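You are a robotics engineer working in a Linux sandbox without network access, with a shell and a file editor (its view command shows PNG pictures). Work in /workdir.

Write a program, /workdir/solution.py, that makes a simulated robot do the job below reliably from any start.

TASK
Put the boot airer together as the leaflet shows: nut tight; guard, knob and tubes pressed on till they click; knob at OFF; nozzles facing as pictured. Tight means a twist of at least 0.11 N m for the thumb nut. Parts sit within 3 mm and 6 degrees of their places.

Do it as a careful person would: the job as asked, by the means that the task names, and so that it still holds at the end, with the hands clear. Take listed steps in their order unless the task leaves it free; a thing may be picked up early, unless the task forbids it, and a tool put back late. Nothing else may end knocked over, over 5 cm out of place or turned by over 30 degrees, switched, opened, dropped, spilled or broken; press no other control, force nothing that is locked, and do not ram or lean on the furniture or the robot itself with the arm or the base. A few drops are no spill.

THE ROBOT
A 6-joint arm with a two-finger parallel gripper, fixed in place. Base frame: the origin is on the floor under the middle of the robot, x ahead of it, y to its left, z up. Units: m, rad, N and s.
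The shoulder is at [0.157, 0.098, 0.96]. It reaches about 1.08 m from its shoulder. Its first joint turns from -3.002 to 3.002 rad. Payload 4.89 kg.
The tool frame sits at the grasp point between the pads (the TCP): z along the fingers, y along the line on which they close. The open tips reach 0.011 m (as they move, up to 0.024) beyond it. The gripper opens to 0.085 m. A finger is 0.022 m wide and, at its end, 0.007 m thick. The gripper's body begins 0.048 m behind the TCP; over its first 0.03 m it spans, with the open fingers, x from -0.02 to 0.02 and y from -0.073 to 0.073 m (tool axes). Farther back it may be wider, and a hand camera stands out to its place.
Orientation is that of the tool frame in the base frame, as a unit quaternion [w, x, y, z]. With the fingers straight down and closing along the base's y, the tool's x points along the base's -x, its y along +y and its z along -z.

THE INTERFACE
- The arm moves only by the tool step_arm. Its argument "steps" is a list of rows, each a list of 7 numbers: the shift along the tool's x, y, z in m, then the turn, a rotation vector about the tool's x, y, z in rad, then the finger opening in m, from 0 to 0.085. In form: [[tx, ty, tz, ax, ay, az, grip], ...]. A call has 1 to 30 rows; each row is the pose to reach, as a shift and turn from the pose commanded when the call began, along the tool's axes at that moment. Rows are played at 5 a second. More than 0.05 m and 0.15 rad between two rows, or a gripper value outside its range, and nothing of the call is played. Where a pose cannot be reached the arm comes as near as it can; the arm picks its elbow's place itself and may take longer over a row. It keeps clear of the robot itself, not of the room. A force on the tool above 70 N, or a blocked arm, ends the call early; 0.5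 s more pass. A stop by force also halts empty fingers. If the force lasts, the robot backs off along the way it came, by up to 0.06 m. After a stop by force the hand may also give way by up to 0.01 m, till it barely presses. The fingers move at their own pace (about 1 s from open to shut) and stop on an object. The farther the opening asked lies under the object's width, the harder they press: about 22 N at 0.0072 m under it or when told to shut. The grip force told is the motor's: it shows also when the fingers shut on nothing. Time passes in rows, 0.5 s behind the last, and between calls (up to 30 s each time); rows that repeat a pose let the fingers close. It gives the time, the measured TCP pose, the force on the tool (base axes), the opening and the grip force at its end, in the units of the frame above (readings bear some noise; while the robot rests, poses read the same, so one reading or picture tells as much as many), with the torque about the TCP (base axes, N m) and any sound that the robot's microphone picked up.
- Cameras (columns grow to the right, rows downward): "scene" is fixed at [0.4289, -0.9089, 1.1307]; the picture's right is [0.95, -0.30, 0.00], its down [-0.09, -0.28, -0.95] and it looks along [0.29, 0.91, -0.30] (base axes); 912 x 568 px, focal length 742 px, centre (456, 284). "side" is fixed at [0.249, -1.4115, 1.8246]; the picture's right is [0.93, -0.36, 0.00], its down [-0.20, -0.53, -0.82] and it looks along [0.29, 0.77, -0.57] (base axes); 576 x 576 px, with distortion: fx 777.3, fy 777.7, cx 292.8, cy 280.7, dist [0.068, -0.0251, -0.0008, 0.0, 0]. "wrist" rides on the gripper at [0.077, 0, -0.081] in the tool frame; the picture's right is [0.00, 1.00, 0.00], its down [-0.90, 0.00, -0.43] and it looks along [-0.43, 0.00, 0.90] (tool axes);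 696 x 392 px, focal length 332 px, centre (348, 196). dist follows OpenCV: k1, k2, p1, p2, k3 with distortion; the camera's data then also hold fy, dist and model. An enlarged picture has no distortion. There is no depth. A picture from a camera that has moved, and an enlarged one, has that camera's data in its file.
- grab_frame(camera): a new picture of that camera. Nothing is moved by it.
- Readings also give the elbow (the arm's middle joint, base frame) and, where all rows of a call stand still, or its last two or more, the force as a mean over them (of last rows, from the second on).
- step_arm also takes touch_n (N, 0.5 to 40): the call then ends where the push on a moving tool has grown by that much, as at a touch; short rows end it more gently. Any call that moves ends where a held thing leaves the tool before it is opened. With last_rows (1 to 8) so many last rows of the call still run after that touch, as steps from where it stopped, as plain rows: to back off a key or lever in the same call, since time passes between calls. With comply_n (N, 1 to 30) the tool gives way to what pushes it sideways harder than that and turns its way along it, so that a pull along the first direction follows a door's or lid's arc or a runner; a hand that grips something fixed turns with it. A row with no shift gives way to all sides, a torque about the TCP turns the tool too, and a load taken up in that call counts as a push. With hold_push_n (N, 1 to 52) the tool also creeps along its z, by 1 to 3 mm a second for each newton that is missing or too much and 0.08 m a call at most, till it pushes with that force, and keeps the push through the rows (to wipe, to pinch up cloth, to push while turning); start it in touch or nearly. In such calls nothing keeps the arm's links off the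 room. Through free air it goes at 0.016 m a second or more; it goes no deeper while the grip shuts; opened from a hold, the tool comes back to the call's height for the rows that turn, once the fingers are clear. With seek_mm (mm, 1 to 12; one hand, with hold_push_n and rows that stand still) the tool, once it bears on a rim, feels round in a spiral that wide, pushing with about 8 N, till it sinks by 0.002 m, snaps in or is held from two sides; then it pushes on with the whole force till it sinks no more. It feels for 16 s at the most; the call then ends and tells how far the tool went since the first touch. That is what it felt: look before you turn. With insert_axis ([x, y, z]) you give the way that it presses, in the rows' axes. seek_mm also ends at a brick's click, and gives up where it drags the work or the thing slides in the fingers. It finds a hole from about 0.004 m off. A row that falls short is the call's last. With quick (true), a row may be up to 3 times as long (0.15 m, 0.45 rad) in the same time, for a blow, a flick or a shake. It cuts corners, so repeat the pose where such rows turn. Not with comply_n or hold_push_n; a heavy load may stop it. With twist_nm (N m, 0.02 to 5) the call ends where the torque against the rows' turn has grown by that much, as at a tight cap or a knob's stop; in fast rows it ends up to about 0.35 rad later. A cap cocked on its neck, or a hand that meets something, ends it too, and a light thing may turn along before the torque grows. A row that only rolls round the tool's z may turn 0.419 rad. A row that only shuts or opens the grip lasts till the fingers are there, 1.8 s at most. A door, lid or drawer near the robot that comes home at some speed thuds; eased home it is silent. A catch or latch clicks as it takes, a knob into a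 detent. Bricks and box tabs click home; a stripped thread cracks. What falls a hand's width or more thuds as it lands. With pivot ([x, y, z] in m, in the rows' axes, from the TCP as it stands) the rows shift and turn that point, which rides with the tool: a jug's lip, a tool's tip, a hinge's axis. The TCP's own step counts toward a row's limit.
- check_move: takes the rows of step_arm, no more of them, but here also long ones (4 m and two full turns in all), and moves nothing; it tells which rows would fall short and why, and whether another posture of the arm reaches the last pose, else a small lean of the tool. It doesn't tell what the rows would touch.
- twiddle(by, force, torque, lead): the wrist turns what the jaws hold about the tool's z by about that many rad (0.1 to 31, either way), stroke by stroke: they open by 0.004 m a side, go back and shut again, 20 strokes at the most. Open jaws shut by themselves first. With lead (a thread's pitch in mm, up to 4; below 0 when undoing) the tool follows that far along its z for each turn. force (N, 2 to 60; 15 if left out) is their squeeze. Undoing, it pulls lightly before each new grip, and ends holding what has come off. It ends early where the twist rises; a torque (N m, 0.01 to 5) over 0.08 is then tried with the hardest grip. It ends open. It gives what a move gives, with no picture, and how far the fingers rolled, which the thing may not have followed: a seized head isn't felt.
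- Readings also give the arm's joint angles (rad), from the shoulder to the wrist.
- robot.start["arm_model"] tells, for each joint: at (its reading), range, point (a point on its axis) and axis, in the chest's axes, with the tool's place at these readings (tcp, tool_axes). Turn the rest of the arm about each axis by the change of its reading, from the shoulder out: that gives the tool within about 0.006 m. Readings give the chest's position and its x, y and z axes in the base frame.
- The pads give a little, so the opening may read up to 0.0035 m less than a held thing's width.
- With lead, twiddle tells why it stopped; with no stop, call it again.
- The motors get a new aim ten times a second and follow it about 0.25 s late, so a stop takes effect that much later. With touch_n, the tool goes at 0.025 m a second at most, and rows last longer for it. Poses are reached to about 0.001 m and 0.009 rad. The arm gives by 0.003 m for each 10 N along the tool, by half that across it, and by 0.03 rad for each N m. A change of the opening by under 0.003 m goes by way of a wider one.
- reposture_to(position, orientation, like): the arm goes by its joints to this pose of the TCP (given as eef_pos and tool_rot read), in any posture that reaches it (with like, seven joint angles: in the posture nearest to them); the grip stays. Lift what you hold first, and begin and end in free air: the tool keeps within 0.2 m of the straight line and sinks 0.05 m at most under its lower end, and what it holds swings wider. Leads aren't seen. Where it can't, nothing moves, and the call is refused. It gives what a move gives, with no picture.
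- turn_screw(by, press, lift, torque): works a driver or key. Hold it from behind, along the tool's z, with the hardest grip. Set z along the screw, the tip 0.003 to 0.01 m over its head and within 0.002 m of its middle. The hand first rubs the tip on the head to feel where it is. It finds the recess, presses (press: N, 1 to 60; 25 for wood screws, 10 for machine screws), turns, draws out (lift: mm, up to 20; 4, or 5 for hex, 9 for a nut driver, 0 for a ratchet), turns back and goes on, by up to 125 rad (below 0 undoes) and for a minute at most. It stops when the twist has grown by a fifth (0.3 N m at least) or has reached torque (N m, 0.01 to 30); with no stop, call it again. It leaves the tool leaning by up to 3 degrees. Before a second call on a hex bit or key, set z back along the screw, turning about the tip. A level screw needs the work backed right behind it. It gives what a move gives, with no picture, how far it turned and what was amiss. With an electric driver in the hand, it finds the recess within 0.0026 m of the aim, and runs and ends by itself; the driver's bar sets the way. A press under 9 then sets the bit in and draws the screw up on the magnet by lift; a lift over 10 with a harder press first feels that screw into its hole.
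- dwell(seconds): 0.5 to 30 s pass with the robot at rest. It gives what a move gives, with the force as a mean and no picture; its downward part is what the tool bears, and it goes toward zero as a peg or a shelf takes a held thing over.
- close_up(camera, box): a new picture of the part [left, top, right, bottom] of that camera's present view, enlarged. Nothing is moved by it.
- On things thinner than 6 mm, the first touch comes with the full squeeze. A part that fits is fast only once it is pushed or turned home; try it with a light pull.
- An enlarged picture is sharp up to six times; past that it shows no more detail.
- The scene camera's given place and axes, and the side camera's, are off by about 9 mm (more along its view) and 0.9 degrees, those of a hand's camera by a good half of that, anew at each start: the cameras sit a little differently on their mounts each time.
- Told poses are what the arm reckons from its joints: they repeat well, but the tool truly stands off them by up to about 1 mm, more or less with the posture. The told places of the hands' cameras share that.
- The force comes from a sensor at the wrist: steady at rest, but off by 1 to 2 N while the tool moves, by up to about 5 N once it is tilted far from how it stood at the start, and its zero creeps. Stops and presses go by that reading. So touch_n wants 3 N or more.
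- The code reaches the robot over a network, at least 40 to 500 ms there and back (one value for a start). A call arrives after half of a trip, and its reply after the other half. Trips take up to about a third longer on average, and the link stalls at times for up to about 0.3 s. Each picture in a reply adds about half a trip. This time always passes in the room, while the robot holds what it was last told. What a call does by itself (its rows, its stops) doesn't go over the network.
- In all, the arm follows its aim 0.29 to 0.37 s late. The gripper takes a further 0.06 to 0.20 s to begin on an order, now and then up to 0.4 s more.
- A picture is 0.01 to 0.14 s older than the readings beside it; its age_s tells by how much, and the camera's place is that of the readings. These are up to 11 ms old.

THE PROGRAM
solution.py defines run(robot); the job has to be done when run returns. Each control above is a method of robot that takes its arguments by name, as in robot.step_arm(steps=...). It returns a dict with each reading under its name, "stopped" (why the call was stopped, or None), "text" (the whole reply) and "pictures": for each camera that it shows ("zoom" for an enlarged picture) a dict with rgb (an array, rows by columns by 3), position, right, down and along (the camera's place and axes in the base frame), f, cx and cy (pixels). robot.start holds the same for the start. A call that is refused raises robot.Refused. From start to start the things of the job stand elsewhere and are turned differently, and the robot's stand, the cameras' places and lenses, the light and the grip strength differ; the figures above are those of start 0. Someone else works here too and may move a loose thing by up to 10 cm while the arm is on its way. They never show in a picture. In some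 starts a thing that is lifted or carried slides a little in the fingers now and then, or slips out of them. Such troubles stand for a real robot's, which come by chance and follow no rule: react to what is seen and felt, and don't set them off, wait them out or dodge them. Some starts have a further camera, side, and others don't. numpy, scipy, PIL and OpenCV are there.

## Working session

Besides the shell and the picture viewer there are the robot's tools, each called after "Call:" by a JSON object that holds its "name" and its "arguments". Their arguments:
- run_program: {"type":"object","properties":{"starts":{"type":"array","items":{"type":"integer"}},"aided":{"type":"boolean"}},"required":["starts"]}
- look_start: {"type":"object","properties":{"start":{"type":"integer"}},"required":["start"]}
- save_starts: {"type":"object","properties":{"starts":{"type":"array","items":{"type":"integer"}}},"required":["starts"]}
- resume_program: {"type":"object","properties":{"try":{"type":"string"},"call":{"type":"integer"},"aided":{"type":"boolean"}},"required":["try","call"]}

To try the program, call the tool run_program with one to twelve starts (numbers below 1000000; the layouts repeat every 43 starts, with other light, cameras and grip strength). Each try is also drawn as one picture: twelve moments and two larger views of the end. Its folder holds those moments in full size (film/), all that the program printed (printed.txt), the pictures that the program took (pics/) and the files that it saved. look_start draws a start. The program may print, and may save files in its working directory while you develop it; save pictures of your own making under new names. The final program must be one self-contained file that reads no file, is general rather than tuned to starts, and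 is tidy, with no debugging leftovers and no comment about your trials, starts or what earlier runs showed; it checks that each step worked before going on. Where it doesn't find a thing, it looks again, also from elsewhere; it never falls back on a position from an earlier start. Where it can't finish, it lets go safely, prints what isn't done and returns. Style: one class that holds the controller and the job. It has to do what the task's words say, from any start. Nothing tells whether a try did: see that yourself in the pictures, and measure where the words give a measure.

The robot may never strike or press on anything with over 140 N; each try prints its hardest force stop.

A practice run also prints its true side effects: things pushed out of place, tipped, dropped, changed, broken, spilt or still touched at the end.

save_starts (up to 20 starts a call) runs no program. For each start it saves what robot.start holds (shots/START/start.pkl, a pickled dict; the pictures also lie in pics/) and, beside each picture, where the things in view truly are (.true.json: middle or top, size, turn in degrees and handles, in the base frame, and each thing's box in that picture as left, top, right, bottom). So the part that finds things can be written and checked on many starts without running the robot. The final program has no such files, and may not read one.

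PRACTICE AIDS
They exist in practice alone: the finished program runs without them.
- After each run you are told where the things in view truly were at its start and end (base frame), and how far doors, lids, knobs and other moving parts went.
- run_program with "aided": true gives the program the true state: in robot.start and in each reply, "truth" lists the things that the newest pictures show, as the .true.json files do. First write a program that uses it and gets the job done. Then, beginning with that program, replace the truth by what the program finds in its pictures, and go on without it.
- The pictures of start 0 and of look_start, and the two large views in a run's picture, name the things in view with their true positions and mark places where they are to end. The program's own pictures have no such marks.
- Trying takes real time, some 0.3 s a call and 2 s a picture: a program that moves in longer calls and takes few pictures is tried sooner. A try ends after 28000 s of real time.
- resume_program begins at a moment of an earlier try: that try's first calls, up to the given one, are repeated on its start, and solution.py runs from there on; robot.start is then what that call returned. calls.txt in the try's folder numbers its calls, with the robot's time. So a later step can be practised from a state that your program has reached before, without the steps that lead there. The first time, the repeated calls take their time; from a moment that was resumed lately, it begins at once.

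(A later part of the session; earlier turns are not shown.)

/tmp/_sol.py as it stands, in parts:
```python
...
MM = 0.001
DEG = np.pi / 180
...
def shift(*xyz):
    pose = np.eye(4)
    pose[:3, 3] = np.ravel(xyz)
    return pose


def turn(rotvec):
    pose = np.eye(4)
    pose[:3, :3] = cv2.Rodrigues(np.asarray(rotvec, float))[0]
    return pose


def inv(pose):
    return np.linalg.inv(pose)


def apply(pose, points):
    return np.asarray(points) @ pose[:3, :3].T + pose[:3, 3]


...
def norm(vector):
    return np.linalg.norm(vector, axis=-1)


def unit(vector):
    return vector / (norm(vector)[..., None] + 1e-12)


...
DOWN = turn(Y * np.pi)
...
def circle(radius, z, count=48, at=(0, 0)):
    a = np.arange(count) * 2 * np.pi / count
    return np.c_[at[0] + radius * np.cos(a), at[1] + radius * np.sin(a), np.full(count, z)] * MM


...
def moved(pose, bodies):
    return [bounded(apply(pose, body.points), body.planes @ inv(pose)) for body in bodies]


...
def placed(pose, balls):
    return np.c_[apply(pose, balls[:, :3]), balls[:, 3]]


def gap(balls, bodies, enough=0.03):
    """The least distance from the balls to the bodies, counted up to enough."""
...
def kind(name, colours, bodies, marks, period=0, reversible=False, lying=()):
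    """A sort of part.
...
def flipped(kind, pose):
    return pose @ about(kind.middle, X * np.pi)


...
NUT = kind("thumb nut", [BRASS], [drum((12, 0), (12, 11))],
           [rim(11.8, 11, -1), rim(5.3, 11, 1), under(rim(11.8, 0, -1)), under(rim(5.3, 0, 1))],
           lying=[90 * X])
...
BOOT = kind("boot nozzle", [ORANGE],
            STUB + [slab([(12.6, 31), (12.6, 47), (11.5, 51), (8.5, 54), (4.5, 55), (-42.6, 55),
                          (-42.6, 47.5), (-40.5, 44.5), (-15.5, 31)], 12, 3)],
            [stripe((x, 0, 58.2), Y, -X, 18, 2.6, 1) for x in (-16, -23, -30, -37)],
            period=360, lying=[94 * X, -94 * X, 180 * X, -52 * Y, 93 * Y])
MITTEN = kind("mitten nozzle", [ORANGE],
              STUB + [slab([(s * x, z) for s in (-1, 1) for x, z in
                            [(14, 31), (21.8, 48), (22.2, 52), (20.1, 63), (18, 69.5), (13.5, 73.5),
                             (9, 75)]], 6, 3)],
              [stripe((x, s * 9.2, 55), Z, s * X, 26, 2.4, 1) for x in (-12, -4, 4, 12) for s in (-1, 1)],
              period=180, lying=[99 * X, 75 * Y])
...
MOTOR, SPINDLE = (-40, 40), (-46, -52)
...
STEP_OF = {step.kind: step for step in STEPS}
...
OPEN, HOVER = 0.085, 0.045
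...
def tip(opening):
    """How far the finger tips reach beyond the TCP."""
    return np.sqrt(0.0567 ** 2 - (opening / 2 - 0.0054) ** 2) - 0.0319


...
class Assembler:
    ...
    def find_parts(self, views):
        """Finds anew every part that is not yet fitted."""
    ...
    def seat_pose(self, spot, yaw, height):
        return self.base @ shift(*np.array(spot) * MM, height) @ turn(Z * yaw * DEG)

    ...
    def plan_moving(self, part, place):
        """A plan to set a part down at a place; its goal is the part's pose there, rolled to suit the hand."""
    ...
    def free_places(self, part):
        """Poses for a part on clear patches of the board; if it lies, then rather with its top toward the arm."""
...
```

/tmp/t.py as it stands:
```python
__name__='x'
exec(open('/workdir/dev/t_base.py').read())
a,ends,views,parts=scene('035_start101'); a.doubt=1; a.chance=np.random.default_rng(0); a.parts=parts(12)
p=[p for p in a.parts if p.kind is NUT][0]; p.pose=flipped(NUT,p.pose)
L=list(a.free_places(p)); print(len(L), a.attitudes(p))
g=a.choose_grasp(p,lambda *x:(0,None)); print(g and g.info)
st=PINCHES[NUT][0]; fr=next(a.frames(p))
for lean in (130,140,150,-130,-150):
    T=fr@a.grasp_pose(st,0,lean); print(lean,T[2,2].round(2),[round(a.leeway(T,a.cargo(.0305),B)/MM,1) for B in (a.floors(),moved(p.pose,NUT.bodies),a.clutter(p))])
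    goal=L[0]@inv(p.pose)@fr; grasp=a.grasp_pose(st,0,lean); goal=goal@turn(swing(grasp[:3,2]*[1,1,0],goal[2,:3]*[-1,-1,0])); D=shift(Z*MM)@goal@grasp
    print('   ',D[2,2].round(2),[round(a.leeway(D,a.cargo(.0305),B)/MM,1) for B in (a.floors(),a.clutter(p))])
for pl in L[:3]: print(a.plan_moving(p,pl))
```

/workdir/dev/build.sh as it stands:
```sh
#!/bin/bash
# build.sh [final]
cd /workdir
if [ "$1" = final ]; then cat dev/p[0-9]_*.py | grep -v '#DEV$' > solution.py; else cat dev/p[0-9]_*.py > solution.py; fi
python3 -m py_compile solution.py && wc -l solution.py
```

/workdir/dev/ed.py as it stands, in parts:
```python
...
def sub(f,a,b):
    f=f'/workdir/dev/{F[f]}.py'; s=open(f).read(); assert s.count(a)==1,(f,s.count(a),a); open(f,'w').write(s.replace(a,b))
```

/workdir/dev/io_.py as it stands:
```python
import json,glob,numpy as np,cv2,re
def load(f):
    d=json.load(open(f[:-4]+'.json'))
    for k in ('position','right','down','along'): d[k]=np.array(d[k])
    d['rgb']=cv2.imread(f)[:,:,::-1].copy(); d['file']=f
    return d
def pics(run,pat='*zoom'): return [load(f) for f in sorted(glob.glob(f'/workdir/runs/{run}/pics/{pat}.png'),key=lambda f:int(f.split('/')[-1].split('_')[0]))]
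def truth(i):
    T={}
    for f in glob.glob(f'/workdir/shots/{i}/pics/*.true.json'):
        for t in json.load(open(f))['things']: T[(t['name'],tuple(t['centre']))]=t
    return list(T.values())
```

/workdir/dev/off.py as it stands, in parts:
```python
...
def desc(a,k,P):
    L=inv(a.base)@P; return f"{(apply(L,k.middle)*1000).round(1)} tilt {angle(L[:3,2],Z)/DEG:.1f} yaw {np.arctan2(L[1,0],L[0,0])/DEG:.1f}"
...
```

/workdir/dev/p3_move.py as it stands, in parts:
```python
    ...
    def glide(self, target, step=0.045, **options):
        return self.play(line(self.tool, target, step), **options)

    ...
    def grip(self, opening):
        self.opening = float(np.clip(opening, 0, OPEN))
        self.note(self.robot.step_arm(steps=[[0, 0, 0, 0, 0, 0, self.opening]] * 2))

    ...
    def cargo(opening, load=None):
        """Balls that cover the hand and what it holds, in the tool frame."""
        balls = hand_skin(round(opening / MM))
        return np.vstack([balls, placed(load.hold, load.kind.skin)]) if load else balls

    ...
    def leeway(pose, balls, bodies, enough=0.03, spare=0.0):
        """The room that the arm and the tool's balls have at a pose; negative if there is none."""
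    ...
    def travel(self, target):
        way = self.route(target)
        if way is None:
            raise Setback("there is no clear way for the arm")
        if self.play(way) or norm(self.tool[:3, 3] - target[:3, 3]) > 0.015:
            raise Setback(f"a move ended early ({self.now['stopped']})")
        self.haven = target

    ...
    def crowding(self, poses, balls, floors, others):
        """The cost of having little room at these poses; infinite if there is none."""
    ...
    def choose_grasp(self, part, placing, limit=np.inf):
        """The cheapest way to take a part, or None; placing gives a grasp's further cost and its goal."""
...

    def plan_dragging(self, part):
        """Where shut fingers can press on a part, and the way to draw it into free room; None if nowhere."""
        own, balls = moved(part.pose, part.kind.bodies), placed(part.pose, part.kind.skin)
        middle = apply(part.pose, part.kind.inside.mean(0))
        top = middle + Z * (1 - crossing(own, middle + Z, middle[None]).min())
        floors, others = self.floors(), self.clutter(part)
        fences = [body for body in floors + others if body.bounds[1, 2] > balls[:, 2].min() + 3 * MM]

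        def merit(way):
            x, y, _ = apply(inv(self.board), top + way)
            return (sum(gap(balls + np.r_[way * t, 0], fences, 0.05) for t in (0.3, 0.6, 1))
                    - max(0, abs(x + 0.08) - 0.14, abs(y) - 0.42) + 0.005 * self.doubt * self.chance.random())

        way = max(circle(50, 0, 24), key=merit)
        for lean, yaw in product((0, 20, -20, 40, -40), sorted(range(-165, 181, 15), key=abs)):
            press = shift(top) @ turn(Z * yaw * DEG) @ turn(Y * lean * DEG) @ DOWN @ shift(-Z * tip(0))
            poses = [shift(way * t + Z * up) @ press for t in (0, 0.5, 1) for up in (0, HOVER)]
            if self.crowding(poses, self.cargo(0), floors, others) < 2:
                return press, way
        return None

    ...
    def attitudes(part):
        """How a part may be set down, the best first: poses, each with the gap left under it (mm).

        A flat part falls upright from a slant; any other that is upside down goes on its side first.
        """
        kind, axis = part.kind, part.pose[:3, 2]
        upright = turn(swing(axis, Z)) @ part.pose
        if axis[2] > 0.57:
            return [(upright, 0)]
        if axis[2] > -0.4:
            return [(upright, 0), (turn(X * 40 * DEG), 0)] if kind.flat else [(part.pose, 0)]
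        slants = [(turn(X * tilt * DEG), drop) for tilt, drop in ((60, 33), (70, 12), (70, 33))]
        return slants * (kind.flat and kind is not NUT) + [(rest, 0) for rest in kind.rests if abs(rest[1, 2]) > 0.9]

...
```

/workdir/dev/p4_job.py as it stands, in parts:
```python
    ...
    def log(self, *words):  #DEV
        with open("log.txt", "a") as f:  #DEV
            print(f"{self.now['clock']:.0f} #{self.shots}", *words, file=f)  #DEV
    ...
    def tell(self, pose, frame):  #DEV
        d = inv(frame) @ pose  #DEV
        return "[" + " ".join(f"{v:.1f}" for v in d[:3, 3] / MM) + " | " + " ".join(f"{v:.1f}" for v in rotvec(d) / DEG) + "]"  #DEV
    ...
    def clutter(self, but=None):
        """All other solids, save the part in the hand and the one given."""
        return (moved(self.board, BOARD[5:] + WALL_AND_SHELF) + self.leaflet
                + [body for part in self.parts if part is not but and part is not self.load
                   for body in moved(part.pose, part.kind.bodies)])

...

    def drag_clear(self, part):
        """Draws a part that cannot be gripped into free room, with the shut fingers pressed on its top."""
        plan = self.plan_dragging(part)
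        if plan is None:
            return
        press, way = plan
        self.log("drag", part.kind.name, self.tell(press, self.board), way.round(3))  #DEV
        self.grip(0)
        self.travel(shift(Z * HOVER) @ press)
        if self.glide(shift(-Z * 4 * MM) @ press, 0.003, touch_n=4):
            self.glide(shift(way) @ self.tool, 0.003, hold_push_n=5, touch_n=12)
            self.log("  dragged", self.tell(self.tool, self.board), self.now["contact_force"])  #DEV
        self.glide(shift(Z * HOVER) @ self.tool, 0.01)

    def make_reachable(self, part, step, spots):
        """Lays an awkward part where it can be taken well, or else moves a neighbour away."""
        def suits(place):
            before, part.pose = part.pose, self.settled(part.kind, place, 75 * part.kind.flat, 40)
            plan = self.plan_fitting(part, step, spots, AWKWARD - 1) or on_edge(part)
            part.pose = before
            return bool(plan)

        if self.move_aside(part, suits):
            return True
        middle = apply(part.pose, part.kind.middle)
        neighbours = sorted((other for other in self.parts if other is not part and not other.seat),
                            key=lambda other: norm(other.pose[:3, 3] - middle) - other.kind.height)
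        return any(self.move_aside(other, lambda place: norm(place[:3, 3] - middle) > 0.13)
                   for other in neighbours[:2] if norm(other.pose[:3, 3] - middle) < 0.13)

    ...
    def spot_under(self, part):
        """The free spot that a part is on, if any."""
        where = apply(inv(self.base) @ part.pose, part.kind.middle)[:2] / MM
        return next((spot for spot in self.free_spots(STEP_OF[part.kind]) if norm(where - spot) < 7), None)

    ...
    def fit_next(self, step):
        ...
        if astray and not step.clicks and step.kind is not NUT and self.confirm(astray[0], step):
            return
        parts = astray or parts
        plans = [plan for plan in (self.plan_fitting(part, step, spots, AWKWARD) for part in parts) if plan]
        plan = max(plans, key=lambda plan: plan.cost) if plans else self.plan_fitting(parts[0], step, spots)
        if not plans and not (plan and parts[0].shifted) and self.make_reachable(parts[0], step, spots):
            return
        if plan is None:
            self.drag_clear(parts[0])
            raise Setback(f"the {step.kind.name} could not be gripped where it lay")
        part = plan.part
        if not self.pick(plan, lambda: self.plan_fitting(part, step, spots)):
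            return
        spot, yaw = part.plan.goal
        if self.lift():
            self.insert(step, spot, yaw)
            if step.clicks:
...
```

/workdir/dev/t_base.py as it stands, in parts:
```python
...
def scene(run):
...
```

```bash
cd /workdir; cat dev/p2_see.py
```

```text
class Assembler:
    """The arm's controller and the assembly job."""

    # ------------------------------------------------------------------ pictures

    def as_view(self, picture, opening):
        told = shift(picture["position"])
        u, _, v = np.linalg.svd(np.array([picture[k] for k in ("right", "down", "along")]).T)
        told[:3, :3] = u @ v
        return Record(rgb=np.ascontiguousarray(picture["rgb"]), told=told, pose=told @ self.mount,
                      f=picture["f"], centre=np.array([picture["cx"], picture["cy"]]) - 0.5,
                      tool=told @ inv(self.camera), fingers=hand(round(opening / MM))[:8])

    @staticmethod
    def project(view, points):
        local = (points - view.pose[:3, 3]) @ view.pose[:3, :3]
        return local[..., :2] / np.maximum(local[..., 2:], 0.005) * view.f + view.centre

    @staticmethod
    def framed(view, pixels, border=2):
        (height, width), u, v = view.rgb.shape[:2], pixels[..., 0], pixels[..., 1]
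        return (u > border) & (v > border) & (u < width - 1 - border) & (v < height - 1 - border)

    @staticmethod
    def sample(image, pixels):
        return cv2.remap(image, np.asarray(pixels, np.float32), None, cv2.INTER_LINEAR,
                         borderMode=cv2.BORDER_REPLICATE)

    def likeness(self, rgb, colour):
        """How well each pixel matches a colour, from 0 to 1."""
        rgb = rgb.astype(np.float32) / self.cast + 8
        hue, vivid, light = cv2.split(cv2.cvtColor(rgb, cv2.COLOR_RGB2HSV))
        if colour in HUES:
            bounds, least = HUES[colour]
            match = np.interp(wrap(hue - 120, 360) + 120, bounds, (0, 1, 1, 0))
            match *= ramp(vivid, least, least + 0.1)
        else:
            match = np.interp(light / self.white, SHADES[colour], (0, 1, 1, 0)) * ramp(vivid, 0.28, 0.18)
            match *= ramp((rgb[..., 0] + rgb[..., 2]) / rgb[..., 1], 1.76, 1.88)
        return match.astype(np.float32)

    # ------------------------------------------------- heater base and calibration

    def dark_spots(self, view):
        """Round dark patches with white all about them: their pixels and radii."""
        grey = cv2.GaussianBlur(view.rgb, (0, 0), 0.7).min(2)
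        white = np.percentile(grey, 97)
        spots = []
        for level in (0.62, 0.45):
            contours, _ = cv2.findContours((grey < level * white).astype(np.uint8), cv2.RETR_LIST,
                                           cv2.CHAIN_APPROX_NONE)
            for contour in contours:
                area = -cv2.contourArea(contour, True)
                if not 25 < area < 12000:
                    continue
                centre, axes, _ = cv2.fitEllipse(contour)
                around = centre + (contour[:, 0] - centre) * 1.6
                if (min(axes) > 0.45 * max(axes) and area > 0.7 * axes[0] * axes[1]
                        and np.median(self.sample(grey, around[None])) > 0.62 * white
                        and all(norm(spot[:2] - centre) > 4 for spot in spots)):
                    spots.append(np.r_[centre, max(axes) / 2])
        return np.reshape(spots, (-1, 3))

    def spot_base(self, view):
        """The base's rough pose from the pattern of its motor disc and spigot holes, or None."""
        spots = self.dark_spots(view)
        eye = view.pose[:3, 3]
        rays = np.c_[(spots[:, :2] - view.centre) / view.f, np.ones(len(spots))] @ view.pose[:3, :3].T
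        rays /= -rays[:, 2:]
        pattern = np.vstack([HOLES, np.array([*MOTOR, 58]) * MM])
        radii = np.array([9, 9, 9, 9, 27]) * MM
        best, found = 3.0, None
        for i, j, a, b in product(range(len(spots)), range(len(spots)), range(4), range(4)):
            if i == j or a >= b:
                continue
            ratio = complex(*(rays[i] - rays[j])[:2]) / complex(*(HOLES[a] - HOLES[b])[:2])
            if abs(np.angle(ratio)) > 60 * DEG or not 0.2 < 1 / abs(ratio) < 0.8:
                continue
            pose = shift(eye + rays[i] / abs(ratio)) @ turn(Z * np.angle(ratio)) @ shift(-HOLES[a])
            points = apply(pose, pattern)
            miss = norm(self.project(view, points)[:, None] - spots[:, :2])
            size = view.f * radii / apply(inv(view.pose), points)[:, 2]
            alike = np.abs(np.log(spots[:, 2] / size[:, None])) < 0.4
            score = (ramp(miss, 8, 2) * alike).max(1).sum()
            if score > best:
                best, found = score, pose
        return found

    def hole_pixels(self, view, base):
        """The middles of the spigot holes that show cleanly: (hole number, pixel) pairs."""
        spots = self.dark_spots(view)
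        grey = view.rgb.astype(np.float32).mean(2)
        offsets = np.arange(-2, 2.01, 0.25)
        found = []
        for number, hole in enumerate(HOLES if len(spots) else []):
            middle = self.project(view, apply(base, hole))
            ring = self.project(view, apply(base, hole + circle(9, 0))) - middle
            spot = spots[np.argmin(norm(spots[:, :2] - middle))]
            if norm(spot[:2] - middle) > 3.5 * spot[2] or abs(np.log(spot[2] / norm(ring).max())) > 0.3:
                continue
            normal = unit((np.roll(ring, 1, 0) - np.roll(ring, -1, 0))[:, ::-1] * [1, -1])
            normal *= np.sign((normal * ring).sum())
            design, fit = np.c_[normal, np.ones(len(ring))], np.r_[spot[:2], 0]
            for _ in range(4):
                lines = (fit[:2] + ring)[:, None] + normal[:, None] * (offsets + fit[2])[:, None]
                rise = np.maximum(np.diff(self.sample(grey, lines)), 0) ** 2 + 1e-6
                edge = rise @ (offsets[1:] - 0.125) / rise.sum(1)
                step = np.linalg.lstsq(design, edge, rcond=None)[0]
                fit += step
            if np.std(edge - design @ step) < 0.25 and self.framed(view, fit[:2] + ring).all():
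                found.append((number, fit[:2]))
        return found

    def solve_mount(self, views):
        """Fits the base's pose and the hand camera's true mounting together."""
        seen = [(view, self.hole_pixels(view, self.base)) for view in views]
        seen = [(view, [n for n, _ in holes], np.array([p for _, p in holes]))
                for view, holes in seen if holes]
        if len(seen) < 5:
            return False

        def unpack(x):
            return shift(x[:3]) @ self.base @ turn(x[3:6]), shift(x[6:9]) @ turn(x[9:])

        def errors(x):
            base, mount = unpack(x)
            rows = [base[:2, 2] / 0.0015, x[6:9] / 0.008, x[9:] / 0.01]
            for view, numbers, pixels in seen:
                view.pose = view.told @ mount
                miss = self.project(view, apply(base, HOLES[numbers])) - pixels
                rows += [miss.mean(0) / 0.2, (miss - miss.mean(0)).ravel() / 0.08]
            return np.concatenate(rows)

        result = least_squares(errors, np.zeros(12), x_scale=MM)
        result = least_squares(errors, result.x, x_scale=MM, loss="soft_l1", f_scale=1.5)
        self.base, self.mount = unpack(result.x)
        for view in views:
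            view.pose = view.told @ self.mount
        return np.median(np.abs(result.fun)) < 2

    def learn_cast(self, views):
        """Takes the camera's colour cast from the base's white deck."""
        deck = apply(self.base, np.array(list(product((-5, 10, 25), range(-90, 91, 10), [DECK]))) * MM)
        colours = np.vstack([self.sample(v.rgb, self.project(v, deck)[None])[0] for v in views])
        colours = colours[(colours.min(1) > 90) & (colours.max(1) < 250)]
        if len(colours):
            self.cast = np.median(colours / colours.mean(1, keepdims=True), 0).astype(np.float32)
            self.white = float(np.median(colours))

    # ------------------------------------------------------- fitting parts to views

    def in_sight(self, view, points, hiders):
        eye = view.pose[:3, 3]
        cover = crossing(hiders + moved(view.tool, view.fingers), eye, points, MM).min(1)
        return ((1 - cover) * norm(points - eye) < 4 * MM) & self.framed(view, self.project(view, points))

    def contour(self, view, kind, pose, hiders):
        """A part's outline and marks where they show: points, picture normals and which are marks."""
        eye = view.pose[:3, 3]
        own = moved(pose, kind.bodies)
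        spacing = kind.size / 16 * view.f / norm(pose[:3, 3] - eye)
        points, normals, owner = [], [], []
        for number, body in enumerate(own):
            pixels = self.project(view, body.points)
            order = cv2.convexHull(pixels.astype(np.float32), returnPoints=False).ravel()
            order = np.r_[order, order[0]]
            loop, sides = body.points[order], np.diff(pixels[order], axis=0)
            length = np.r_[0, np.cumsum(norm(sides))]
            at = np.interp(np.arange(spacing / 2, length[-1], spacing)[:200], length, np.arange(len(loop)))
            side = at.astype(int)
            points.append(loop[side] + (loop[side + 1] - loop[side]) * (at - side)[:, None])
            normals.append(unit(sides[side, ::-1] * [1, -1]))
            owner += [number] * len(side)
        points, normals = np.vstack(points), np.vstack(normals)
        free = (np.isinf(crossing(own, eye, points)) | np.eye(len(own), dtype=bool)[owner]).all(1)

        spots = apply(pose, kind.marks[:, :3])
        bright, face = kind.marks[:, 3:6] @ pose[:3, :3].T, kind.marks[:, 6:] @ pose[:3, :3].T
        pixels = self.project(view, spots)
        across = unit((self.project(view, spots + np.cross(bright, face) * MM) - pixels)[:, ::-1] * [1, -1])
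        across *= np.sign((across * (self.project(view, spots + bright * MM) - pixels)).sum(1))[:, None]
        facing = (unit(eye - spots) * face).sum(1) > 0.3
        facing &= crossing(own, eye, spots, -0.5 * MM).min(1) > 1

        points = np.vstack([points[free], spots[facing]])
        normals = np.vstack([normals[free], across[facing]])
        marked = np.arange(len(points)) >= free.sum()
        shown = self.in_sight(view, points, hiders)
        return points[shown], normals[shown], marked[shown], shown.mean()

    def edge_offsets(self, view, kind, pixels, normals, marked, reach):
        """How far along each normal the picture's best matching edge lies, and how clear it is."""
        step = max(reach / 10, 0.45)
        offsets = np.arange(-14, 15) * step
        lines = pixels[:, None] + normals[:, None] * offsets[:, None]
        aside = (normals[:, ::-1] * [1, -1])[:, None] * max(1, step)
        rgb = np.mean([self.sample(view.rgb, lines + k * aside) for k in (-1, 0, 1)], 0, np.float32)
        like = cv2.blur(self.likeness(rgb, kind.colours[-1]), (3, 1))
        inner, outer = like[:, :-6], like[:, 6:]
        change = rgb[:, 4:-2] - rgb[:, 2:-4] + 0.5 * (rgb[:, 5:-1] - rgb[:, 1:-5])
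        rise = change.mean(2)
        tint = norm(change - rise[..., None])
        slope = np.where(marked[:, None], np.maximum(rise, 0), np.hypot(rise, 1.5 * tint))
        clear = slope / (slope + 0.09 * self.white)
        clear *= np.where(marked[:, None], 1, (0.1 + 0.9 * inner) * (1 - 0.7 * outer))
        best = np.argmax((clear * (1 - 0.4 * np.linspace(-1, 1, 23) ** 2))[:, 1:-1], 1) + 1
        near = np.abs(np.arange(23) - best[:, None]) <= 3
        weights = near * slope ** 3 + 1e-9
        return weights @ offsets[3:-3] / weights.sum(1), ramp(clear[np.arange(len(best)), best], 0.1, 0.4)

    def fit(self, kind, pose, views, hiders, reach=6, spread=(20, 20, 20, 30, 30, 30), axes=np.eye(4)):
        """Refines a part's pose by its edges. Gives the pose and the share of edges that agree.

        reach: how far to search (mm). spread: how far the pose may be off (mm, degrees) in the axes.
        """
        start, quality = pose, 0.0
        prior = np.kron(np.eye(2), axes[:3, :3].T) / (np.repeat([MM, DEG], 3) * spread)[:, None]
        for span in np.r_[reach, np.geomspace(reach, 1.2, 6), 1.2] * MM:
            middle = apply(pose, kind.middle)
            rows = [prior]
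            sides = [prior @ np.r_[apply(start, kind.middle) - middle, rotvec(start @ inv(pose))]]
            agree = []
            for view in views:
                points, normals, marked, _ = self.contour(view, kind, pose, hiders)
                if len(points) < 8:
                    continue
                pixels = self.project(view, points)
                scale = view.f / norm(middle - view.pose[:3, 3])
                miss, clear = self.edge_offsets(view, kind, pixels, normals, marked, span * scale)
                nudges = [np.tile(e, (len(points), 1)) for e in (X, Y, Z)]
                nudges += [np.cross(e, points - middle) for e in (X, Y, Z)]
                slopes = ((self.project(view, points + np.array(nudges) * MM) - pixels) * normals).sum(2)
                weights = clear / (1 + (miss / max(0.35 * span * scale, 1)) ** 2) ** 2
                weights = np.sqrt(weights) / np.hypot(0.9, 0.4 * MM * scale)
                rows.append(slopes.T / MM * weights[:, None])
                sides.append(miss * weights)
                agree += list(clear * ramp(np.abs(miss) / np.hypot(1.0, 0.6 * MM * scale), 1.5, 0.7))
            step = np.linalg.lstsq(np.vstack(rows), np.concatenate(sides), rcond=None)[0]
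            if not kind.period:
                step[3:] -= pose[:3, 2] * (pose[:3, 2] @ step[3:])
            pose = shift(step[:3]) @ about(middle, step[3:]) @ pose
            quality = np.sum(agree) / max(len(agree), 25)
        return pose, quality

    @staticmethod
    def facing(pose, views):
        """The views that show a part's top."""
        return [view for view in views if unit(view.pose[:3, 3] - pose[:3, 3]) @ pose[:3, 2] > 0.4]

    def contrasts(self, kind, pose, views, hiders):
        """For each clear view of a part's top, how much its light spots outshine its dark ones."""
        light, dark = (apply(pose, spots) for spots in TOPS[kind])
        for view in self.facing(pose, views):
            if self.in_sight(view, dark, hiders).mean() > 0.9:
                high, low = (self.sample(view.rgb, self.project(view, spots)).mean((1, 2)).max() + 5
                             for spots in (light, dark[None]))
                yield high / low

    def right_way_up(self, kind, pose, views, hiders):
        """A factor on a fit's quality: under 1 if the part's top and underside do not look as they should."""
        if kind not in TOPS:
            return 1.0
        votes = [ramp(value, 1.5, 2) for value in self.contrasts(kind, pose, views, hiders)]
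        votes += [ramp(value, 2, 1.5) for value in self.contrasts(kind, flipped(kind, pose), views, hiders)]
        return 1 - (0.2 + 0.3 * abs(pose[2, 2])) * (1 - np.median(votes or [1]))

    @staticmethod
    def in_the_way(bodies, views, point, radius):
        """Those of the bodies that may hide something near the point."""
        hit = np.min([crossing(bodies, view.pose[:3, 3], point[None], radius)[0] for view in views], 0)
        return [body for body, enter in zip(bodies, hit) if enter < 1.1]

    # ---------------------------------------------------------- finding the parts

    def colour_space(self, views, solids):
        """For each colour, the share of views in which each cell over the bench shows it."""
        shares = np.zeros((7, *GRID), np.float32)
        seen = np.full(GRID, 0.8, np.float32)
        cells = np.indices(GRID).reshape(3, GRID[0], -1).transpose(1, 2, 0) * CELL + CORNER
        cells = np.ascontiguousarray(cells, np.float32)
        for view in views:
            local = cv2.transform(cells, (inv(view.pose) @ self.board)[:3])
            pixels = local[..., :2] / np.maximum(local[..., 2:], 0.01) * view.f + np.float32(view.centre)
            height, width = view.rgb.shape[:2]
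            rays = (np.indices((width // 4, height // 4)).T.reshape(-1, 2) * 4 + 1.5 - view.centre) / view.f
            depth = crossing(solids + moved(view.tool, view.fingers), view.pose[:3, 3],
                             apply(view.pose, np.c_[rays, np.ones(len(rays))]), 2 * MM).min(1)
            depth = cv2.resize(np.minimum(depth, 9).reshape(height // 4, -1), (width, height),
                               interpolation=cv2.INTER_NEAREST)
            shown = self.framed(view, pixels) & (local[..., 2] < self.sample(depth, pixels))
            seen += shown.reshape(GRID)
            smooth = cv2.GaussianBlur(view.rgb, (0, 0), 0.7)
            for colour in range(7):
                like = cv2.blur(self.likeness(smooth, colour), (3, 3)) * ((depth == 9) | (colour != WHITE))
                shares[colour] += (self.sample(like, pixels) * shown).reshape(GRID)
        return shares / seen

    def guesses(self, kind, shares, ground, count):
        """The likeliest resting poses for a kind of part, by how well its shape fills its colour."""
        border = np.array([20, 20, 32])
        share = np.minimum(shares[kind.colours].sum(0), 1)
        space = np.pad(share, border[:, None])
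        cells = np.argwhere(cv2.dilate(share.max(2), np.ones((9, 9)), iterations=len(kind.colours)) > 0.45)
        cells = cells[np.all((cells > 4) & (cells < np.array(GRID[:2]) - 5), axis=1)]
        cells = np.c_[cells, ground[tuple(cells.T)]]
        strides = np.array(space.strides) // space.itemsize
        origins = (cells + border) @ strides

        def filling(probes):
            offsets = (probes[probes[:, 2] > 0] / CELL).round().astype(int) @ strides
            return space.ravel()[origins[:, None] + offsets].mean(1)

        found = []
        for number, rest in enumerate(kind.rests):
            span = (np.pi if kind.reversible else 2 * np.pi) if number else max(kind.period, DEG)
            yaws = np.arange(0, span, 12 * DEG)
            poses = [turn(Z * yaw) @ rest for yaw in yaws]
            scores = np.array([filling(apply(pose, kind.inside)) - 0.8 * filling(apply(pose, kind.outside))
                               for pose in poses])
            for _ in range((count + 1) * (3 if span > 2 else 1) + 1):
                if scores.max(initial=0) < 0.06:
                    break
                best, cell = np.unravel_index(scores.argmax(), scores.shape)
                found.append(self.board @ shift(cells[cell] * CELL + CORNER) @ poses[best])
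                distance = norm((cells - cells[cell])[:, :2]) * CELL
                scores[np.ix_(np.abs(wrap(yaws - yaws[best], span)) < span / 7, distance < 0.02)] = 0
                scores[:, distance < 0.035] *= 0.75
        return found

    def perches(self, kind):
        """Poses in which a part may have been left on or over one of its free spots."""
        step = STEP_OF[kind]
        nudges = [(0 * Z, 0 * Z), (Z * ((step.mouth - step.seat) / MM - 3), 0 * Z)] + HANGING * (kind is SEAL)
        return [nudged(kind, self.seat_pose(spot, (step.yaws or [0])[0], step.seat), *nudge)
                for nudge in nudges for spot in self.free_spots(step)]

    def aim_knob(self, pose, views):
        """Turns a knob's pose so that its x lies along the white pointer."""
        spokes = np.stack([circle(radius, 18.4, 72) for radius in range(4, 14)])
        glow = np.zeros(72)
        for view in self.facing(pose, views):
            pixels = self.project(view, apply(pose, spokes))
            glow += (self.sample(view.rgb, pixels).min(2) * self.framed(view, pixels)).sum(0)
        return pose @ turn(Z * np.argmax(glow + np.roll(glow, 1) + np.roll(glow, -1)) * 5 * DEG)

    def match(self, kind, guess, views, bodies):
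        """Fits a rough guess to the views that show it best: the pose and its quality."""
        middle = apply(guess, kind.middle)
        hiders = self.in_the_way(bodies, views, middle, kind.size)
        ranked = sorted([(self.contour(view, kind, guess, hiders)[3], view) for view in views
                         if self.framed(view, self.project(view, middle))],
                        key=lambda entry: -entry[0] / norm(entry[1].pose[:3, 3] - middle))
        views = [view for share, view in ranked[:5] if share > 0.35]
        if len(views) < 2 or max(share for share, _ in ranked) < 0.65:
            return guess, 0.0

        def slide(start):
            return self.fit(kind, start, views, hiders, 8, (20, 20, 1, 1.5, 1.5, 30))

        pose, quality = slide(guess)
        if kind is KNOB:
            pose = self.aim_knob(pose, views)
        elif kind.height > 0.055 and (kind.period or abs(pose[2, 2]) < 0.5) and 0.22 < quality < 0.7:
            turned = [slide(nudged(kind, pose, 0 * Z, Z * yaw)) for yaw in (-15, 15)]
            pose, quality = max([(pose, quality)] + turned, key=lambda entry: entry[1])
        if quality > 0.15:
            pose, quality = self.fit(kind, pose, views, hiders, 5)
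        return pose, quality * self.right_way_up(kind, pose, views, hiders)

    def find_leaflet(self, views):
        hiders = moved(self.base, HEATER[:1])
        for yaw, y in product((0, 8, -8), (0, -0.06, 0.06, -0.12, 0.12, -0.18, 0.18)):
            pose = self.board @ shift(0.162, y, -0.0045) @ turn(Z * yaw * DEG)
            for reach in (35, 12):
                pose, quality = self.fit(LEAFLET, pose, views, hiders, reach, (30, 30, 0.5, 0.1, 0.1, 10))
            if quality > 0.65:
                return pose
        return None

    def follow_base(self, views):
        """Measures the base anew; if it has been pushed, all that is fitted to it has gone along."""
        pose = self.base
        for reach in (20, 5):
            pose, quality = self.fit(CASING, pose, views, self.clutter(), reach, (20, 20, 0.1, 0.1, 0.1, 5))
        change = inv(self.base) @ pose
        change = shift(*change[:2, 3], 0) @ turn(Z * rotvec(change)[2])
        self.log("base", round(quality, 2), self.tell(change, np.eye(4)))  #DEV
        if quality > 0.33 and norm(apply(change, HOLES) - HOLES).max() > MM:
            for part in self.parts:
                part.pose = self.base @ change @ inv(self.base) @ part.pose
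            self.base = self.base @ change

    def find_parts(self, views):
        """Finds anew every part that is not yet fitted."""
        if len(views) < 2:
            raise Setback("the camera could not be brought over the bench")
        self.parts = [part for part in self.parts if part.seat]
        if self.doubt:
            self.follow_base(views)
        fitted = [body for part in self.parts for body in moved(part.pose, part.kind.bodies)]
        shares = self.colour_space(views, moved(self.base, HEATER[:2]) + self.leaflet + fitted)
        floors = BOARD[:1] + SEAL_STANDS + moved(inv(self.board) @ self.base, HEATER[:1])
        columns = np.indices((*GRID[:2], 1)).reshape(3, -1).T * CELL + CORNER
        ground = np.maximum(1 - crossing(floors, Z * 20, columns).min(1), 0) * 20 / CELL
        ground = ground.round().astype(int).reshape(GRID[:2])
        for kind, count in STOCK:
            wanted = count - sum(part.kind is kind for part in self.parts)
            doubtful = []
            for guess in self.guesses(kind, shares, ground, wanted) + self.perches(kind) if wanted else []:
                if wanted and self.vacant(kind, guess):
                    pose, quality = self.match(kind, guess, views, self.obstacles())
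                    if quality > 0.8:
                        self.q = quality  #DEV
                        wanted -= self.admit(kind, pose)
                    elif quality > max(0.42 - 0.05 * self.doubt, 0.27):
                        errors = sum(part.kind is kind and norm(part.pose[:3, 3] - pose[:3, 3]) < 0.015
                                     for part in self.mistaken)
                        doubtful.append((pose, quality * 0.6 ** errors))
            for pose, _ in sorted(doubtful, key=lambda entry: -entry[1]):
                if wanted:
                    self.q = _  #DEV
                    wanted -= self.admit(kind, pose)

    def vacant(self, kind, pose):
        """Tells whether a part could be at a pose without being inside something known."""
        core = np.c_[apply(pose, (kind.inside + kind.middle) / 2), np.zeros(len(kind.inside))]
        perched = self.spot_under(Record(kind=kind, pose=pose))
        if perched and apply(inv(self.base) @ pose, kind.points)[:, 2].min() < STEP_OF[kind].seat - 7 * MM:
            return False
        others = [part for part in self.parts if not (part.seat and (perched or kind is COLLAR))]
        bodies = [body for part in others for body in moved(part.pose, part.kind.bodies)]
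        middles = [apply(part.pose, part.kind.middle) for part in others if not part.seat]
        return (gap(core, bodies + self.leaflet + moved(self.base, HEATER[:1])) > -3 * MM
                and all(norm(middle - apply(pose, kind.middle)) > 0.012 for middle in middles))

    def admit(self, kind, pose):
        if not self.vacant(kind, pose):
            return False
        before = self.reversed
        same = before and before.kind is kind and norm(apply(pose - before.pose, kind.middle)) < 0.03
        if same and pose[:3, 2] @ before.pose[:3, 2] < -0.7 or kind.reversible and pose[2, 2] < 0:
            pose = flipped(kind, pose)
        self.parts.append(Record(kind=kind, pose=self.settled(kind, pose, 9, 4), seat=None, shifted=False))
        self.reversed = self.parts[-1] if same else before
        self.parts[-1].quality = self.q; self.log('found', kind.name, round(self.q, 2), self.tell(pose, self.board))  #DEV
        return True

    def settled(self, kind, pose, tilt=4, sink=2.5):
        """Stands a part squarely on what is under it, if within tilt (degrees) and sink (mm) of that."""
        upright = about(apply(pose, kind.middle), swing(pose[:3, 2], self.board[:3, 2])) @ pose
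        height = (inv(self.board) @ upright)[2, 3] / MM
        level = min((BENCH, 0, 8, DECK), key=lambda level: abs(level - height))
        if angle(pose[:3, 2], Z) < tilt * DEG and abs(level - height) < sink:
            return shift(Z * (level - height) * MM) @ upright
        return pose
```

```bash
cd /workdir; ls dev/hook.py 2>/dev/null; bash dev/build.sh
```

```text
1829 solution.py
```

```bash
cd /workdir; export OMP_NUM_THREADS=1; cat dev/off.py | head -40; time timeout 300 python3 /tmp/t.py
```

```text
import sys,os,pickle; sys.path.insert(0,'/workdir/dev')
from io_ import *
_src=''.join(open(f).read() for f in sorted(glob.glob('/workdir/dev/p[0-9]_*.py')))
open('/tmp/_sol.py','w').write(_src); exec(compile(_src,'/tmp/_sol.py','exec'))
np.set_printoptions(precision=4, suppress=True, linewidth=170)
KINDS={k.name:k for k in (FAN,NUT,GUARD,FILTER,KNOB,SEAL,SHORT,LONG,COLLAR,BOOT,MITTEN)}
def blank():
    a=Assembler.__new__(Assembler); a.mount=np.eye(4); a.camera=CAMERA; a.cast=np.ones(3,np.float32); a.parts=[]; a.mistaken=[]; a.reversed=None; a.log=lambda *x:None; a.load=None; return a
def setup(runs):
    a=blank(); V=[a.as_view(p,0.085) for r in runs for p in pics(r)]
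    bs=[a.spot_base(v) for v in V]; print('spot',''.join('x' if b is not None else '.' for b in bs))
    a.base=[b for b in bs if b is not None][0]; ok=a.solve_mount(V); a.learn_cast(V); a.board=a.base.copy()
    print(ok,a.base[:3,3],rotvec(a.base),a.mount[:3,3],rotvec(a.mount),a.cast)
    return a,V
def ortho(a,V,z,res=0.001,xr=(-0.32,0.5),yr=(-0.65,0.65)):
    x=np.arange(*xr,res);y=np.arange(*yr,res); P=apply(a.base,np.stack([*np.meshgrid(x,y,indexing='ij'),np.full((len(x),len(y)),z)],-1))
    out=[]
    for v in V:
        q=a.project(v,P); m=1-cv2.dilate(a.outline_mask(v,v.fingers,v.tool),np.ones((5,5),np.uint8))
        ok=a.framed(v,q)&(a.sample(m,q)>0); im=a.sample(v.rgb,q).astype(np.float32); im[~ok]=np.nan; out.append(im)
    return np.nan_to_num(np.nanmean(out,0)).astype(np.uint8)
def save(f,im): cv2.imwrite(f,np.ascontiguousarray(im[:,:,::-1]))
import io,contextlib,time
STARTS=[0,1,2,3,4,6,7,12,13,17,18,19]
def quiet(s,run='011'):
    with contextlib.redirect_stdout(io.StringIO()): return setup([f'{run}_start{s}'])
def draw(a,v,k,P,hiders=[],im=None,sc=1,col=(0,255,0)):
    if im is None: im=cv2.resize(v.rgb,None,fx=sc,fy=sc,interpolation=cv2.INTER_CUBIC)
    p,n,m,_=a.contour(v,k,P,hiders)
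    for q,mm in zip((a.project(v,p)+.5)*sc-.5,m): cv2.circle(im,tuple((q*16).round().astype(int)),20,(255,0,255) if mm else col,-1,cv2.LINE_AA,4)
    return im
def desc(a,k,P):
    L=inv(a.base)@P; return f"{(apply(L,k.middle)*1000).round(1)} tilt {angle(L[:3,2],Z)/DEG:.1f} yaw {np.arctan2(L[1,0],L[0,0])/DEG:.1f}"
def world(s,run='011'):
    a,V=quiet(s,run); a.load=None; L=a.find_leaflet(V[6:11]); a.L=L
    a.leaflet=moved(L,LEAFLET_STAND) if L is not None else moved(a.board,LEAFLET_ZONE)
    a.find_parts(V[:16]); return a,V
def compare(a,T):
    off=a.base[:3,3]-[t for t in T if t['name']=='heater base'][0]['centre']+[0,0,.043]; out=[]
    for p in a.parts:
43 [(array([[ 1.    ,  0.    ,  0.    ,  0.    ],
       [ 0.    ,  0.    , -1.    ,  0.0055],
       [ 0.    ,  1.    ,  0.    ,  0.012 ],
       [ 0.    ,  0.    ,  0.    ,  1.    ]]), 0)]
(0, 180.0, 140, 38)
130 -0.63 [-1000.0, -1000.0, -1000.0]
    -0.77 [np.float64(-10.0), np.float64(-7.2)]
140 -0.76 [-1000.0, -1000.0, -1000.0]
    -0.64 [np.float64(-28.8), np.float64(-10.1)]
150 -0.86 [-1000.0, -1000.0, -1000.0]
    -0.5 [np.float64(-34.7), np.float64(-9.7)]
-130 -0.65 [-1000.0, -1000.0, -1000.0]
    -0.77 [np.float64(-34.1), np.float64(-8.3)]
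-150 -0.87 [-1000.0, -1000.0, -1000.0]
    -0.5 [-1000.0, -1000.0]
None
None
None
real	0m2.277s
user	0m2.154s
sys	0m0.098s
```

```bash
cd /workdir; export OMP_NUM_THREADS=1; cat > /tmp/t2.py <<'E'
__name__='x'
exec(open('/workdir/dev/t_base.py').read())
a,ends,views,parts=scene('035_start101'); a.doubt=1; a.chance=np.random.default_rng(0); a.parts=parts(12)
p=[p for p in a.parts if p.kind is NUT][0]
for name,P in (('mat',flipped(NUT,p.pose)),('shaft',flipped(NUT,a.seat_pose(MOTOR,0,.078)))):
  p.pose=P
  for tilt,drop in ((90,0),(90,3),(90,6),(80,6),(70,12),(60,20),(60,33)):
    a.attitudes=lambda part:[(turn(X*tilt*DEG),drop)]
    t=time.time(); n=0; first=None
    for pl in a.free_places(p):
        n+=1; g=a.plan_moving(p,pl)
        if g: first=(n,g.info,round(g.cost,1)); break
    print(name,tilt,drop,n,first,round(time.time()-t,1),flush=True)
E
time timeout 500 python3 /tmp/t2.py
```

```text
mat 90 0 43 None 14.6
mat 90 3 5 (5, (0, 165.0, 130, 38), np.float64(24.0)) 1.3
mat 90 6 5 (5, (0, 120.0, 130, 38), np.float64(24.1)) 1.2
mat 80 6 14 (14, (0, 180.0, 140, 38), np.float64(23.8)) 4.5
mat 70 12 14 (14, (0, 150.0, 130, 38), np.float64(24.0)) 3.6
mat 60 20 31 (31, (0, 150.0, 130, 38), np.float64(27.8)) 7.5
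mat 60 33 14 (14, (0, 165.0, 130, 38), np.float64(23.9)) 3.1
shaft 90 0 43 None 14.0
shaft 90 3 5 (5, (0, 150.0, 130, 38), np.float64(24.1)) 1.3
shaft 90 6 5 (5, (0, 225.0, 130, 38), np.float64(24.4)) 1.2
shaft 80 6 14 (14, (0, 195.0, 140, 38), np.float64(23.8)) 4.4
shaft 70 12 14 (14, (0, 165.0, 130, 38), np.float64(24.0)) 3.5
shaft 60 20 31 (31, (0, 180.0, 130, 38), np.float64(27.7)) 7.3
shaft 60 33 14 (14, (0, 210.0, 130, 38), np.float64(24.2)) 3.1
real	1m11.973s
user	1m11.820s
sys	0m0.133s
```

```bash
cd /workdir; export OMP_NUM_THREADS=1; cat dev/ed.py; cat > /tmp/e.py <<'E'
exec(open('/workdir/dev/ed.py').read())
s=open('/workdir/dev/p3_move.py').read()
old=s[s.index('    def plan_dragging'):s.index('    @staticmethod\n    def attitudes')]
sub('m',old,'''    def plan_pushing(self, part):
        """Where the shut fingers go down behind a part and the way that they push it into free room, or None."""
        balls, middle = placed(part.pose, part.kind.skin), apply(part.pose, part.kind.inside.mean(0))
        floors, others = self.floors(), self.clutter(part)
        foot = np.r_[middle[:2], balls[:, 2].min() + 3 * MM]
        fences = [body for body in floors + others if body.bounds[1, 2] > foot[2]]

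        def merit(way):
            x, y, _ = apply(inv(self.board), middle + way)
            return (sum(gap(balls + np.r_[way * t, 0], fences, 0.08) for t in (0.3, 0.6, 1))
                    - max(0, abs(x + 0.08) - 0.14, abs(y) - 0.42) + 0.002 * self.doubt * self.chance.random())

        own = moved(part.pose, part.kind.bodies)
        for way in sorted(circle(45, 0, 24), key=merit)[:11:-1]:
            behind = next(foot - unit(way) * back for back in np.arange(0.01, 0.1, 0.002)
                          if norm((balls[:, :3] - foot + unit(way) * back)[:, :2]).min() > 0.015)
            for lean, yaw in product((0, 15, -15, 30, -30), sorted(range(-165, 181, 15), key=abs)):
                poise = turn(Z * yaw * DEG) @ turn(Y * lean * DEG) @ DOWN @ shift(-Z * tip(0))
                start = shift(behind + Z * abs(lean) * 0.2 * MM) @ poise
                poses = [shift(way * t + Z * up) @ start for t in (0, 0.5, 1) for up in (0, HOVER)]
                if (self.crowding(poses, self.cargo(0), floors, others) < 3
                        and self.leeway(start, self.cargo(0), own) > 0):
                    return start, way
        return None

''')
sub('m',"[(rest, 0) for rest in kind.rests if abs(rest[1, 2]) > 0.9]","sides")
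sub('m',"        return slants * (","        sides = [(rest, 3 * kind.flat) for rest in kind.rests if abs(rest[1, 2]) > 0.9]\n        return slants * (")
s=open('/workdir/dev/p4_job.py').read()
old=s[s.index('    def drag_clear'):s.index('    def make_reachable')]
sub('j',old,'''    def push_clear(self, part):
        """Pushes a part that cannot be gripped into free room, lightly and with the fingers shut."""
        plan = None if self.spot_under(part) else self.plan_pushing(part)
        if plan:
            start, way = plan
            self.log("push", part.kind.name, self.tell(start, self.board), way.round(3))  #DEV
            self.grip(0)
            self.travel(shift(Z * HOVER) @ start)
            if not self.glide(start, 0.005, touch_n=5):
                self.glide(shift(way) @ start, 0.003, touch_n=5)
                self.log("  pushed", self.tell(self.tool, self.board), self.now["contact_force"])  #DEV
            self.glide(shift(Z * HOVER - way / 20) @ self.tool, 0.01)

''')
sub('j','self.drag_clear(','self.push_clear(')
E
python3 /tmp/e.py; cat > /tmp/t3.py <<'E'
__name__='x'
exec(open('/workdir/dev/t_base.py').read())
for run,e,K in (('030_start97',189,MITTEN),('030_start102',223,BOOT)):
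    a,ends,views,parts=scene(run); a.doubt=1; a.chance=np.random.default_rng(0); a.parts=parts(e); a.find_parts(views(e))
    for p in [p for p in a.parts if p.kind is K and not p.seat]:
        st=STEP_OF[K]
        for n in range(4):
            t=time.time(); g=a.choose_grasp(p,lambda *x:(0,None)); print(run,desc(a,K,p.pose),g and (g.info,g.cost),round(time.time()-t,1))
            if g: break
            t=time.time(); pl=a.plan_pushing(p); print('  push',pl and (a.tell(pl[0],a.board),pl[1]),round(time.time()-t,1))
            if not pl: break
            p.pose=shift(pl[1]*.9)@p.pose
E
time timeout 500 python3 /tmp/t3.py
```

```text
F={'g':'p1_geo','v':'p2_see','m':'p3_move','j':'p4_job'}
def sub(f,a,b):
    f=f'/workdir/dev/{F[f]}.py'; s=open(f).read(); assert s.count(a)==1,(f,s.count(a),a); open(f,'w').write(s.replace(a,b))
030_start97 [-105.8  172.8   14.8] tilt 100.9 yaw -62.0 None 0.3
  push ('[-46.5 183.7 28.7 | 76.6 -132.0 20.4]', array([-0.045,  0.   ,  0.   ])) 0.1
030_start97 [-146.3  172.7   14.9] tilt 100.9 yaw -62.0 ((1, 90.0, 70, 64), np.float64(11.770176744154757)) 0.0
030_start97 [ -19.6 -127.9  160.5] tilt 0.2 yaw 89.4 ((0, 0.0, 0, 32), np.float64(0.8539090337492752)) 0.1
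030_start102 [ 11.1 215.9  17. ] tilt 94.0 yaw 73.0 None 0.3
  push ('[59.2 197.5 29.7 | 1.5 -164.9 0.3]', array([-0.0435,  0.0116,  0.    ])) 0.6
030_start102 [-28.2 225.6  17. ] tilt 94.0 yaw 73.0 ((4, 270.0, 80, 48), np.float64(23.50058691542001)) 0.1
030_start102 [ 50.  -61.8 195.7] tilt 1.1 yaw 0.6 ((0, 0.0, 0, 44), np.float64(0.856869771216534)) 0.1
real	0m19.744s
user	0m18.731s
sys	0m2.068s
```

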